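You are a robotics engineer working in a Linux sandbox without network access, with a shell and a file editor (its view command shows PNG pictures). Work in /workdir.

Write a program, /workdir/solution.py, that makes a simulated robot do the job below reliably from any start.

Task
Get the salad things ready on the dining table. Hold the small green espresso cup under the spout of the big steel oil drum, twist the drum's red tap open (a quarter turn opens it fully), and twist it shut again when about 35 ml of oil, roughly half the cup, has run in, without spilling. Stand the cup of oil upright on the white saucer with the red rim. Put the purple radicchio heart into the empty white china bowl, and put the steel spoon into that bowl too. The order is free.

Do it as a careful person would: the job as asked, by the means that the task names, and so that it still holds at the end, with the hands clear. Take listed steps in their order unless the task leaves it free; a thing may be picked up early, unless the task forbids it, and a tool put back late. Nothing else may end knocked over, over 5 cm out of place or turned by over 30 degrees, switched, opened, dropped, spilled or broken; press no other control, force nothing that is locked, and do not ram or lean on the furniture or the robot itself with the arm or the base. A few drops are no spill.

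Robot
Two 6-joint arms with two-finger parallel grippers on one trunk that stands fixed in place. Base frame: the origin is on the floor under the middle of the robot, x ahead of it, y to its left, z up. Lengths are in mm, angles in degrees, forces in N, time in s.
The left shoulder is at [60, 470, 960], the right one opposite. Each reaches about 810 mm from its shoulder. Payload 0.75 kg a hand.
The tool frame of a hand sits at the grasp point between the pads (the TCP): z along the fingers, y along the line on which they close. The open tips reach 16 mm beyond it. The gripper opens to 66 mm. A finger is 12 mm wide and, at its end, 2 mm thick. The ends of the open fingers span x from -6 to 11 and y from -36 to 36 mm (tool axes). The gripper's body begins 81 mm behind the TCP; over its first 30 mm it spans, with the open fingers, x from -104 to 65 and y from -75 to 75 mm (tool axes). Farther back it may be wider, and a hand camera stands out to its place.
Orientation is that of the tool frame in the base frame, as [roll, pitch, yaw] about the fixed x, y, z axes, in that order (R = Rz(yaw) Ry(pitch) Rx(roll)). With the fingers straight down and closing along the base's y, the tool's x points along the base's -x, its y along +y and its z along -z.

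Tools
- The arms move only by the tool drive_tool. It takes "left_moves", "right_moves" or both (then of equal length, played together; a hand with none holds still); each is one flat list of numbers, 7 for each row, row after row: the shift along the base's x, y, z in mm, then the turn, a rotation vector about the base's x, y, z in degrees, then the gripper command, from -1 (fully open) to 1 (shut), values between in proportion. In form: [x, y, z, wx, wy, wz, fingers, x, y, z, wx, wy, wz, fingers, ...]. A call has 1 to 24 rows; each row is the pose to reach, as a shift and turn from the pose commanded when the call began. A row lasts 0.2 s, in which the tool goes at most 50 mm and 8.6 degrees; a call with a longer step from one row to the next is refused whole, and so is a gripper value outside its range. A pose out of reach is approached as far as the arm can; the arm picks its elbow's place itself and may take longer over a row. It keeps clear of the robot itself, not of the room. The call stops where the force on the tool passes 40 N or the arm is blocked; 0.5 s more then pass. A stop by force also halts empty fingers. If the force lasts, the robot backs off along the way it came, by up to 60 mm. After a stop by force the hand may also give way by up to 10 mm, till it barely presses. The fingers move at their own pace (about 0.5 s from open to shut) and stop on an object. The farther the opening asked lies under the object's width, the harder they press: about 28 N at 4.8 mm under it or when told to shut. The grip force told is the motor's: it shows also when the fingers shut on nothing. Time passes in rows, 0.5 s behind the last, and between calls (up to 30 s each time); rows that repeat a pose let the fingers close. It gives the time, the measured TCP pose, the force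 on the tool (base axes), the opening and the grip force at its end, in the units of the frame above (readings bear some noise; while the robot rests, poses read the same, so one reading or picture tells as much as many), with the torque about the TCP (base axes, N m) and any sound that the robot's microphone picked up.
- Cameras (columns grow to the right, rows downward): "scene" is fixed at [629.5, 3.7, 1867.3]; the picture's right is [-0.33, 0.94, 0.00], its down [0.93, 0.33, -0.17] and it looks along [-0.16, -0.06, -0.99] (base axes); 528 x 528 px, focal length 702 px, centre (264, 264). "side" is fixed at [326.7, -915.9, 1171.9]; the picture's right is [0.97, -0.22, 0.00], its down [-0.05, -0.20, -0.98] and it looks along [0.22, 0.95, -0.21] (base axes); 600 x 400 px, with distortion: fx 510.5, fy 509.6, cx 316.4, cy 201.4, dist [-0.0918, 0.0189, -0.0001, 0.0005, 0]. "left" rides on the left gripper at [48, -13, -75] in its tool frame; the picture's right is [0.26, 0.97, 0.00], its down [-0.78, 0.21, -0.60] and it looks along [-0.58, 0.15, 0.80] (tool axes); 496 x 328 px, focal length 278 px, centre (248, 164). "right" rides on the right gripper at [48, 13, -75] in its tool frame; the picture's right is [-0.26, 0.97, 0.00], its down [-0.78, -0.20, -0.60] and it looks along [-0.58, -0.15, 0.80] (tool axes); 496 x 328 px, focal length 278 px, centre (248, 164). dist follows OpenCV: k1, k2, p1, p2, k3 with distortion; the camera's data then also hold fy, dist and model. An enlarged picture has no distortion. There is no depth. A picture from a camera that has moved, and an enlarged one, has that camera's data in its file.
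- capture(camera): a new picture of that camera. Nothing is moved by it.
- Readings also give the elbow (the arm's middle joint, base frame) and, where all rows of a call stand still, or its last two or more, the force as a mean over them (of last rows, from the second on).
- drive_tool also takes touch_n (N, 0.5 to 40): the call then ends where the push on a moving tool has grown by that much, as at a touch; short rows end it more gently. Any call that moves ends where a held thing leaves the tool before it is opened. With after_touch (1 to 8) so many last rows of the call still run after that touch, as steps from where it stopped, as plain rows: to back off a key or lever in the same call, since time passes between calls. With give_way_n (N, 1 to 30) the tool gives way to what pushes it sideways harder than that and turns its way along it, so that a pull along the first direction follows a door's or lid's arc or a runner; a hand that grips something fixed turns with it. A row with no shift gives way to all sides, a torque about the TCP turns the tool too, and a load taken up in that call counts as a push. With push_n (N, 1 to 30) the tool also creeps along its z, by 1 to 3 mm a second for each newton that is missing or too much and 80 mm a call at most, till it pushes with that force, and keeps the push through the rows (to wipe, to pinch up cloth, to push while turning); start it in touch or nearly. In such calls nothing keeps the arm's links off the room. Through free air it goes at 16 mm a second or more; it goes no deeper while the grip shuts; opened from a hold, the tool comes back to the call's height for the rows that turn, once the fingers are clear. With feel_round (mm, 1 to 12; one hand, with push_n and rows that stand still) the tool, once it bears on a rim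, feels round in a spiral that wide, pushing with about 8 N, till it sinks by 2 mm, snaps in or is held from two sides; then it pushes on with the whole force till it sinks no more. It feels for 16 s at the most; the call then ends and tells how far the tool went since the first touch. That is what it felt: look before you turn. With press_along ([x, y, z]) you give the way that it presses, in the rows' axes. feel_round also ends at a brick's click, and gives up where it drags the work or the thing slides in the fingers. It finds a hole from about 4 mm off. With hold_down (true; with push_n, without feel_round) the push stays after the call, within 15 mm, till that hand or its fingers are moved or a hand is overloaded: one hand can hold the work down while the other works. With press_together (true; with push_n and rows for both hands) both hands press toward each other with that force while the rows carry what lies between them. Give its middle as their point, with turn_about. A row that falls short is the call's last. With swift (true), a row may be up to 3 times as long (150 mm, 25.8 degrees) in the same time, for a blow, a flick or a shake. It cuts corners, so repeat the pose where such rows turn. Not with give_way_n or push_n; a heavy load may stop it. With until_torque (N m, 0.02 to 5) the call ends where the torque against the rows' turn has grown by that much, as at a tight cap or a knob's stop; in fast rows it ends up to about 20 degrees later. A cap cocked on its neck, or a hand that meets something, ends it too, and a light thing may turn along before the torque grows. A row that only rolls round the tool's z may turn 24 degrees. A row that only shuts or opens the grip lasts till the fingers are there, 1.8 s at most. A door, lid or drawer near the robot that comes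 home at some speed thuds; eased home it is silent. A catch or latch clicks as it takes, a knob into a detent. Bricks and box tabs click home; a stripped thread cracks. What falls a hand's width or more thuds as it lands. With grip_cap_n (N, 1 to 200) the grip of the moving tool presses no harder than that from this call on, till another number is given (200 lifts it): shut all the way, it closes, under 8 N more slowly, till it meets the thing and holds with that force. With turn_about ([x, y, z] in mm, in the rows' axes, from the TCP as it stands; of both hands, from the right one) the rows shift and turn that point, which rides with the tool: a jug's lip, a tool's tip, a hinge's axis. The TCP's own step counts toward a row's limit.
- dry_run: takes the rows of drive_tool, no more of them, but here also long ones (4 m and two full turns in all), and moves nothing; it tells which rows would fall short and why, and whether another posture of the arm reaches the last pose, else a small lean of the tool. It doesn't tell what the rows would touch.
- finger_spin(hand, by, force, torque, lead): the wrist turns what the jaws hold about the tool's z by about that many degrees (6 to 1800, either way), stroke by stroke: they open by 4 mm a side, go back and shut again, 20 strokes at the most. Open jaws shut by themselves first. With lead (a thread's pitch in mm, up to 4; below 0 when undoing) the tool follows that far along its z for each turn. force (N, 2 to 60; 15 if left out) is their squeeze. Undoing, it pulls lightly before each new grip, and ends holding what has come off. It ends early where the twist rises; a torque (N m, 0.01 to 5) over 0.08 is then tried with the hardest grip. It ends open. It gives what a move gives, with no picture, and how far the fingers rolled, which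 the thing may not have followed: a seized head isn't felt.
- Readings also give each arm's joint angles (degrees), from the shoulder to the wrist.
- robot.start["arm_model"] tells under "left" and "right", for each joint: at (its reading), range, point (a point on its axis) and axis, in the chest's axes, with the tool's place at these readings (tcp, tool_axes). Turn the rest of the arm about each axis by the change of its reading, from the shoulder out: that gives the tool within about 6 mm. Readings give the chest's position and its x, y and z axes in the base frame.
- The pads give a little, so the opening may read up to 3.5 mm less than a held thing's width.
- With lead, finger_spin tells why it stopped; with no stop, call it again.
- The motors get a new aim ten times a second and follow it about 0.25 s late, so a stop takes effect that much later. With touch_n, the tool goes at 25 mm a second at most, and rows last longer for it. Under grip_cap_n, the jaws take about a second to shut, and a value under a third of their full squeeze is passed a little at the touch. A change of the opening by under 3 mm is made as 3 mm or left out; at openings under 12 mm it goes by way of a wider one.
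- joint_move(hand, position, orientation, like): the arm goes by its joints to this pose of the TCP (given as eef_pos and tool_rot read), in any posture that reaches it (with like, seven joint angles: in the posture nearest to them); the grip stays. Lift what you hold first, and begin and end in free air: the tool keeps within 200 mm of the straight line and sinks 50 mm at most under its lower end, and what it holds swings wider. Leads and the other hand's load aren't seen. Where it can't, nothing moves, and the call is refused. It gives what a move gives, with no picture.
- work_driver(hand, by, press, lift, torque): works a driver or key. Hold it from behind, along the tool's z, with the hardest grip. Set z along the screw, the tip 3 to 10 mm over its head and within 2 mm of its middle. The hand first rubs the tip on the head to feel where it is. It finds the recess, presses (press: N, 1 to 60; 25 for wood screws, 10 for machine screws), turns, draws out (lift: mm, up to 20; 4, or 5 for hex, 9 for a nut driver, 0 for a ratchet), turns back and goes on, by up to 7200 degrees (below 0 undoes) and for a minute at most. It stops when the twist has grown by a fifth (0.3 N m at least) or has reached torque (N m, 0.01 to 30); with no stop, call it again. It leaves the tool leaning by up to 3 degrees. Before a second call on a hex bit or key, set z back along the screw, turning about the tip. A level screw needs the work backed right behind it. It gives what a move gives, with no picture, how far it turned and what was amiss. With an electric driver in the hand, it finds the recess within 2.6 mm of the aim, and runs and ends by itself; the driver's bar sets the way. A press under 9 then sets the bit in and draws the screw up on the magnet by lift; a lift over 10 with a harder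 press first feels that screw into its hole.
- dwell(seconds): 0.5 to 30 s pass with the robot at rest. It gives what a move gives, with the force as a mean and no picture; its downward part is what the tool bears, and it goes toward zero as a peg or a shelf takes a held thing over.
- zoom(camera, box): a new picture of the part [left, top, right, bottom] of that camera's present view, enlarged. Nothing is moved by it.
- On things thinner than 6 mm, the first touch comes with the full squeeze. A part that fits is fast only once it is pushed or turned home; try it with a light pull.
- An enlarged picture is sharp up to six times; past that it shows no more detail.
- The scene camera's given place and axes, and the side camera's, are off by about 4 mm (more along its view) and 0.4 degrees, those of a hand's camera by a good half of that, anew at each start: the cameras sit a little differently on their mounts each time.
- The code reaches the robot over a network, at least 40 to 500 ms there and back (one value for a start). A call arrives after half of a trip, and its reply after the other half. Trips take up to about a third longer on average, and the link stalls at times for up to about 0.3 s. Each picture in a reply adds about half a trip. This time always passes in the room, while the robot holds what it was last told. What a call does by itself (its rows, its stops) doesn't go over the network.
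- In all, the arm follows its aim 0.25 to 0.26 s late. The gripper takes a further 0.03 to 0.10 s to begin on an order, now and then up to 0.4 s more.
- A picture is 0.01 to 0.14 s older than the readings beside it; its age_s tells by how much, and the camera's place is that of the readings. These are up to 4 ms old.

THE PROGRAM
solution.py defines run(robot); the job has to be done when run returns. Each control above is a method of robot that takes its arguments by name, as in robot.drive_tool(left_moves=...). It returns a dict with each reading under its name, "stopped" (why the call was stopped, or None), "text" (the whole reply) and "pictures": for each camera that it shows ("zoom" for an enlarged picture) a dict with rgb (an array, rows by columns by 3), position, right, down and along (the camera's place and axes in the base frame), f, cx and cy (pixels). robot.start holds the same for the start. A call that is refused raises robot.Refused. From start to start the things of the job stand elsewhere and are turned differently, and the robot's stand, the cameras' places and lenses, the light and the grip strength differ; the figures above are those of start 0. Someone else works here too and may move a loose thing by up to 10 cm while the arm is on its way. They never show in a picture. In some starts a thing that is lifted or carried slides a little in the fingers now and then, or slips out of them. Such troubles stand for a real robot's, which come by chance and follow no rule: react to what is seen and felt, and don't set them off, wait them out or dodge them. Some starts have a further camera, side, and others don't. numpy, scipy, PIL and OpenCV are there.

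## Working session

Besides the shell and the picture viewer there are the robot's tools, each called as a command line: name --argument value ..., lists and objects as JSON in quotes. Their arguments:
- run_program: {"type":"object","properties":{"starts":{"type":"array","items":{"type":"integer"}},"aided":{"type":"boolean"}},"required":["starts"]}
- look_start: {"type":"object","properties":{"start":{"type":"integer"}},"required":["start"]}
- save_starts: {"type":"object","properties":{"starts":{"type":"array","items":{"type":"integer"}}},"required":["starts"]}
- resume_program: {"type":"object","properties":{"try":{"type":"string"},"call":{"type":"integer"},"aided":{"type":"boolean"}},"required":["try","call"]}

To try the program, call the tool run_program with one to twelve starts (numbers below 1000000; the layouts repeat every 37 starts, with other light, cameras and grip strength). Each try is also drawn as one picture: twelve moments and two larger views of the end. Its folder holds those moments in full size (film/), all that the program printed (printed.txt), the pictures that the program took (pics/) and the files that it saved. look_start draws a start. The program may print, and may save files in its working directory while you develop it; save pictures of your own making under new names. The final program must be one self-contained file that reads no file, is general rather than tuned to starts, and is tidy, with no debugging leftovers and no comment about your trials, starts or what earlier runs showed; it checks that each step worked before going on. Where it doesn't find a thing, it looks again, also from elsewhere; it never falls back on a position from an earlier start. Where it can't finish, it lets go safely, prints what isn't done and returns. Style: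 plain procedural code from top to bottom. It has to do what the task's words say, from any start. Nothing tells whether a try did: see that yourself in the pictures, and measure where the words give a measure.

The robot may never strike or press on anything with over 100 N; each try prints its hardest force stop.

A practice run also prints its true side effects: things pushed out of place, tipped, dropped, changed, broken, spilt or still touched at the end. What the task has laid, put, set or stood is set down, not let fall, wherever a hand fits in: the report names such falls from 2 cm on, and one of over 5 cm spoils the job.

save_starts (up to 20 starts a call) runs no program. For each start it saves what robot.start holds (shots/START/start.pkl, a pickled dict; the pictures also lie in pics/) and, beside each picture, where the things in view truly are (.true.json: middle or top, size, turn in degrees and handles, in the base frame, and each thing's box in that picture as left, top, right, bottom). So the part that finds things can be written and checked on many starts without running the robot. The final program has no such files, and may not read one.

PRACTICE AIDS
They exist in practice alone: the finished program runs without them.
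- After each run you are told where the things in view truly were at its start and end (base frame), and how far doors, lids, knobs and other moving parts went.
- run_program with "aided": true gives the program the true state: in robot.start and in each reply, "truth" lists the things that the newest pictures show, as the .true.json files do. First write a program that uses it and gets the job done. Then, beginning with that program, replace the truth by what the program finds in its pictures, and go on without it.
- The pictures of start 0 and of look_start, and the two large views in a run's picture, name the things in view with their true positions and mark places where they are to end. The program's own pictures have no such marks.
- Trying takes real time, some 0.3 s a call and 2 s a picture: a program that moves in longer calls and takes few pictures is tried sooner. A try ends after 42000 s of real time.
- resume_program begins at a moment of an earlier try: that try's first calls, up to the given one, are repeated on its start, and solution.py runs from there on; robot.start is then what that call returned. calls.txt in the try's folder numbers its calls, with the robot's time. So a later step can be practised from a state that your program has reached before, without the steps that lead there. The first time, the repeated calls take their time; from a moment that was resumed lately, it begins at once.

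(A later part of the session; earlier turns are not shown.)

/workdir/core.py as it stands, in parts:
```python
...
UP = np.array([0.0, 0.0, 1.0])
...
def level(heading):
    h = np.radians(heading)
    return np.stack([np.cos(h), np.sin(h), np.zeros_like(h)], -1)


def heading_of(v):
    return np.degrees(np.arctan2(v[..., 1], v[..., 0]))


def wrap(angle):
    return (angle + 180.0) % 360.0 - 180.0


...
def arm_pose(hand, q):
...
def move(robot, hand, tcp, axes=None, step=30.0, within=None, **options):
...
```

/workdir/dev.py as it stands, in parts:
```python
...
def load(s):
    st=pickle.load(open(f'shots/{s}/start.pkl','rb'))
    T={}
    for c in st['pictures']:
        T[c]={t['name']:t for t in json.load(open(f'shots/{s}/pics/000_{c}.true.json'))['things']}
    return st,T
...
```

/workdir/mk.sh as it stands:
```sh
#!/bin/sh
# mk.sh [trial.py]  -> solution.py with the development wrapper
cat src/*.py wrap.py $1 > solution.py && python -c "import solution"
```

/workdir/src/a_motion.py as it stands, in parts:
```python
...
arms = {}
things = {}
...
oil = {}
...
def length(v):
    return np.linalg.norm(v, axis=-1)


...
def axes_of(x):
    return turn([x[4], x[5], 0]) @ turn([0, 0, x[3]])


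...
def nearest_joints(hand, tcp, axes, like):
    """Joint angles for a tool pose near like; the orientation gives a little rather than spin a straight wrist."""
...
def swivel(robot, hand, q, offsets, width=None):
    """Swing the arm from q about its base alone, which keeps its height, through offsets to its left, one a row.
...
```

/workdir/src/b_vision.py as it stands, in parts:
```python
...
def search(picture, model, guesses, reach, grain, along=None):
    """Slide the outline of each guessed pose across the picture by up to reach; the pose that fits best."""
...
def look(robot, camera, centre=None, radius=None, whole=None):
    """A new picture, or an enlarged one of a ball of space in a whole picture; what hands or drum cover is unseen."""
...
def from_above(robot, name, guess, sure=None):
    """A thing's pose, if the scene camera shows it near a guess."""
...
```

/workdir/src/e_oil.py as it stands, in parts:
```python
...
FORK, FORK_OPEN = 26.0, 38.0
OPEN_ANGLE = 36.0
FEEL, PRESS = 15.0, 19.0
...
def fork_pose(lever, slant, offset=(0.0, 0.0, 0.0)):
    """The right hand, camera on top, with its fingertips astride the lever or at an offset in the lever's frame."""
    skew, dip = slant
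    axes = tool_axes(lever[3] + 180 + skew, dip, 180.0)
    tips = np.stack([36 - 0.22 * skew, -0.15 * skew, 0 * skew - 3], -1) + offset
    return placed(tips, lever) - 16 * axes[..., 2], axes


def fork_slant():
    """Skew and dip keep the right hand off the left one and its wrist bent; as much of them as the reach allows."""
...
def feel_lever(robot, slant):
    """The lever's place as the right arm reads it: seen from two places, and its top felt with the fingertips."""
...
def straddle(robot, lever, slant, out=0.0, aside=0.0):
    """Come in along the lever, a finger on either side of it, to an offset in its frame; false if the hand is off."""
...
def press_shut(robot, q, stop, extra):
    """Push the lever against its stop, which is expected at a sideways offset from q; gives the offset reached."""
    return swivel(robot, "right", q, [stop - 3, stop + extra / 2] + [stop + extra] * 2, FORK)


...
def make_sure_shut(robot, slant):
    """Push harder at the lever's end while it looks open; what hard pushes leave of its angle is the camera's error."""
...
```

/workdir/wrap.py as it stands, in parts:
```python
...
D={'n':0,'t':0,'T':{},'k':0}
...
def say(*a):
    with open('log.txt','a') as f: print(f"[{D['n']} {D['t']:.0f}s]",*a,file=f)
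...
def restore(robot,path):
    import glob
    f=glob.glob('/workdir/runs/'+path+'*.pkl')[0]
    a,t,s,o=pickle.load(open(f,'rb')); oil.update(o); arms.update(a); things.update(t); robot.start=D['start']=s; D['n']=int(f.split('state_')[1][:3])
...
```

```bash
cd /workdir && grep -E "TRIAL|Trace|STOP" $(ls -d runs/*_start27 | tail -1)/log.txt | cut -c1-200
```

```text
[133 217s] TRIAL dx 0 dz -10 ok True z -10.8 -11.7 -13.2 stop 8.9 short -3.9 tap -0.0 pivot [608.0, 142.0, 902.0] left [590.1 150.1 833.9]
[143 230s] TRIAL dx 0 dz -7 ok True z -6.8 -6.3 -5.8 stop 6.4 short -0.5 tap -0.0 pivot [608.0, 142.0, 902.0] left [590.1 150.1 833.9]
[154 244s] TRIAL dx 0 dz -4 ok True z -3.9 -3.7 -5.6 stop 6.6 short -1.6 tap -0.0 pivot [608.0, 143.0, 902.0] left [590.2 150.2 834. ]
[165 257s] TRIAL dx 0 dz 0 ok True z -1.2 -0.7 0.7 stop 8.2 short -1.0 tap -0.0 pivot [607.0, 145.0, 902.0] left [590.2 150.2 834. ]
[174 269s] TRIAL dx 0 dz 3 ok True z 2.2 4.6 -2.4 stop 6.3 short -1.8 tap -0.0 pivot [607.0, 145.0, 902.0] left [590.2 150.2 833.9]
[187 284s] TRIAL dx 0 dz 5 ok True z 3.2 4.1 -1.5 stop 5.1 short -0.3 tap -0.0 pivot [606.0, 147.0, 902.0] left [590.2 150.2 833.9]
[197 297s] TRIAL dx 0 dz 7 ok True z 7.8 6.8 6.3 stop 7.9 short -0.7 tap -0.0 pivot [606.0, 147.0, 902.0] left [590.1 150.3 833.9]
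[208 310s] TRIAL dx 0 dz 9 ok True z 8.2 7.5 8.3 stop 4.3 short -1.0 tap -0.0 pivot [606.0, 147.0, 902.0] left [590.1 150.3 833.8]
[217 322s] TRIAL dx 4 dz -10 ok True z -10.4 -12.5 -11.5 stop 8.7 short -0.9 tap -0.0 pivot [606.0, 146.0, 902.0] left [590.1 150.3 833.7]
[227 335s] TRIAL dx 4 dz -7 ok True z -6.0 -5.6 -4.3 stop 5.5 short -0.5 tap -0.0 pivot [605.0, 148.0, 902.0] left [589.9 150.1 833.5]
[242 353s] TRIAL dx 4 dz -4 ok True z -5.2 -4.5 -5.1 stop 6.4 short -0.9 tap -0.0 pivot [605.0, 148.0, 902.0] left [590.  150.2 833.5]
[251 364s] TRIAL dx 4 dz 0 ok True z -0.7 -1.4 -4.4 stop 6.8 short -1.1 tap -0.0 pivot [606.0, 147.0, 902.0] left [590.  150.3 833.5]
[260 376s] TRIAL dx 4 dz 3 ok True z 2.7 2.6 2.5 stop 5.3 short -0.4 tap -0.0 pivot [607.0, 147.0, 902.0] left [590.  150.3 833.4]
[272 390s] TRIAL dx 4 dz 5 ok True z 1.6 2.5 1.9 stop 5.5 short -1.0 tap -0.0 pivot [607.0, 147.0, 902.0] left [590.  150.3 833.3]
[282 403s] TRIAL dx 4 dz 7 ok True z 7.0 5.4 7.2 stop 5.5 short -1.3 tap -0.0 pivot [608.0, 146.0, 902.0] left [589.7 150.5 833.1]
[291 414s] TRIAL dx 4 dz 9 ok True z 9.9 15.7 12.9 stop 12.9 short 25.5 tap -0.0 pivot [610.0, 145.0, 902.0] left [589.7 150.6 833.1]
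[301 428s] TRIAL dx -4 dz -10 ok True z -10.4 -11.3 -11.9 stop 2.3 short 1.3 tap 16.3 pivot [600.0, 155.0, 902.0] left [590.  151.  832.9]
[304 430s] TRIAL   unjam short 3.1 z -16.1 tap 15.5
[333 472s] TRIAL dx -4 dz -7 ok True z -7.5 -8.1 -8.6 stop 7.8 short -2.0 tap -0.0 pivot [599.0, 157.0, 902.0] left [589.8 150.3 832.8]
[343 484s] TRIAL dx -4 dz -4 ok True z -3.0 0.9 -2.3 stop 4.7 short 4.3 tap 9.4 pivot [598.0, 158.0, 902.0] left [589.8 150.4 832.8]
[346 486s] TRIAL   unjam short 5.7 z -11.5 tap 5.4
[359 505s] TRIAL dx -4 dz 0 ok True z 0.3 0.8 4.4 stop 7.0 short -2.4 tap -0.0 pivot [597.0, 160.0, 902.0] left [589.6 150.3 832.7]
[369 518s] TRIAL dx -4 dz 3 ok True z 4.3 9.3 0.8 stop 6.6 short 1.3 tap -0.0 pivot [596.0, 160.0, 902.0] left [589.7 150.4 832.7]
[380 531s] TRIAL dx -4 dz 5 ok True z 5.9 6.3 8.7 stop 6.6 short 12.1 tap 29.0 pivot [599.0, 159.0, 902.0] left [589.6 150.3 832.7]
[383 533s] TRIAL   unjam short -5.4 z -10.1 tap 4.1
[396 552s] TRIAL dx -4 dz 7 ok True z 7.1 7.1 15.9 stop 7.5 short -17.4 tap 2.4 pivot [596.0, 164.0, 902.0] left [589.4 150.  832.6]
[408 566s] TRIAL dx -4 dz 9 ok True z 9.8 3.6 6.7 stop 8.7 short -2.6 tap -0.0 pivot [597.0, 163.0, 902.0] left [589.7 150.2 832.7]
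```

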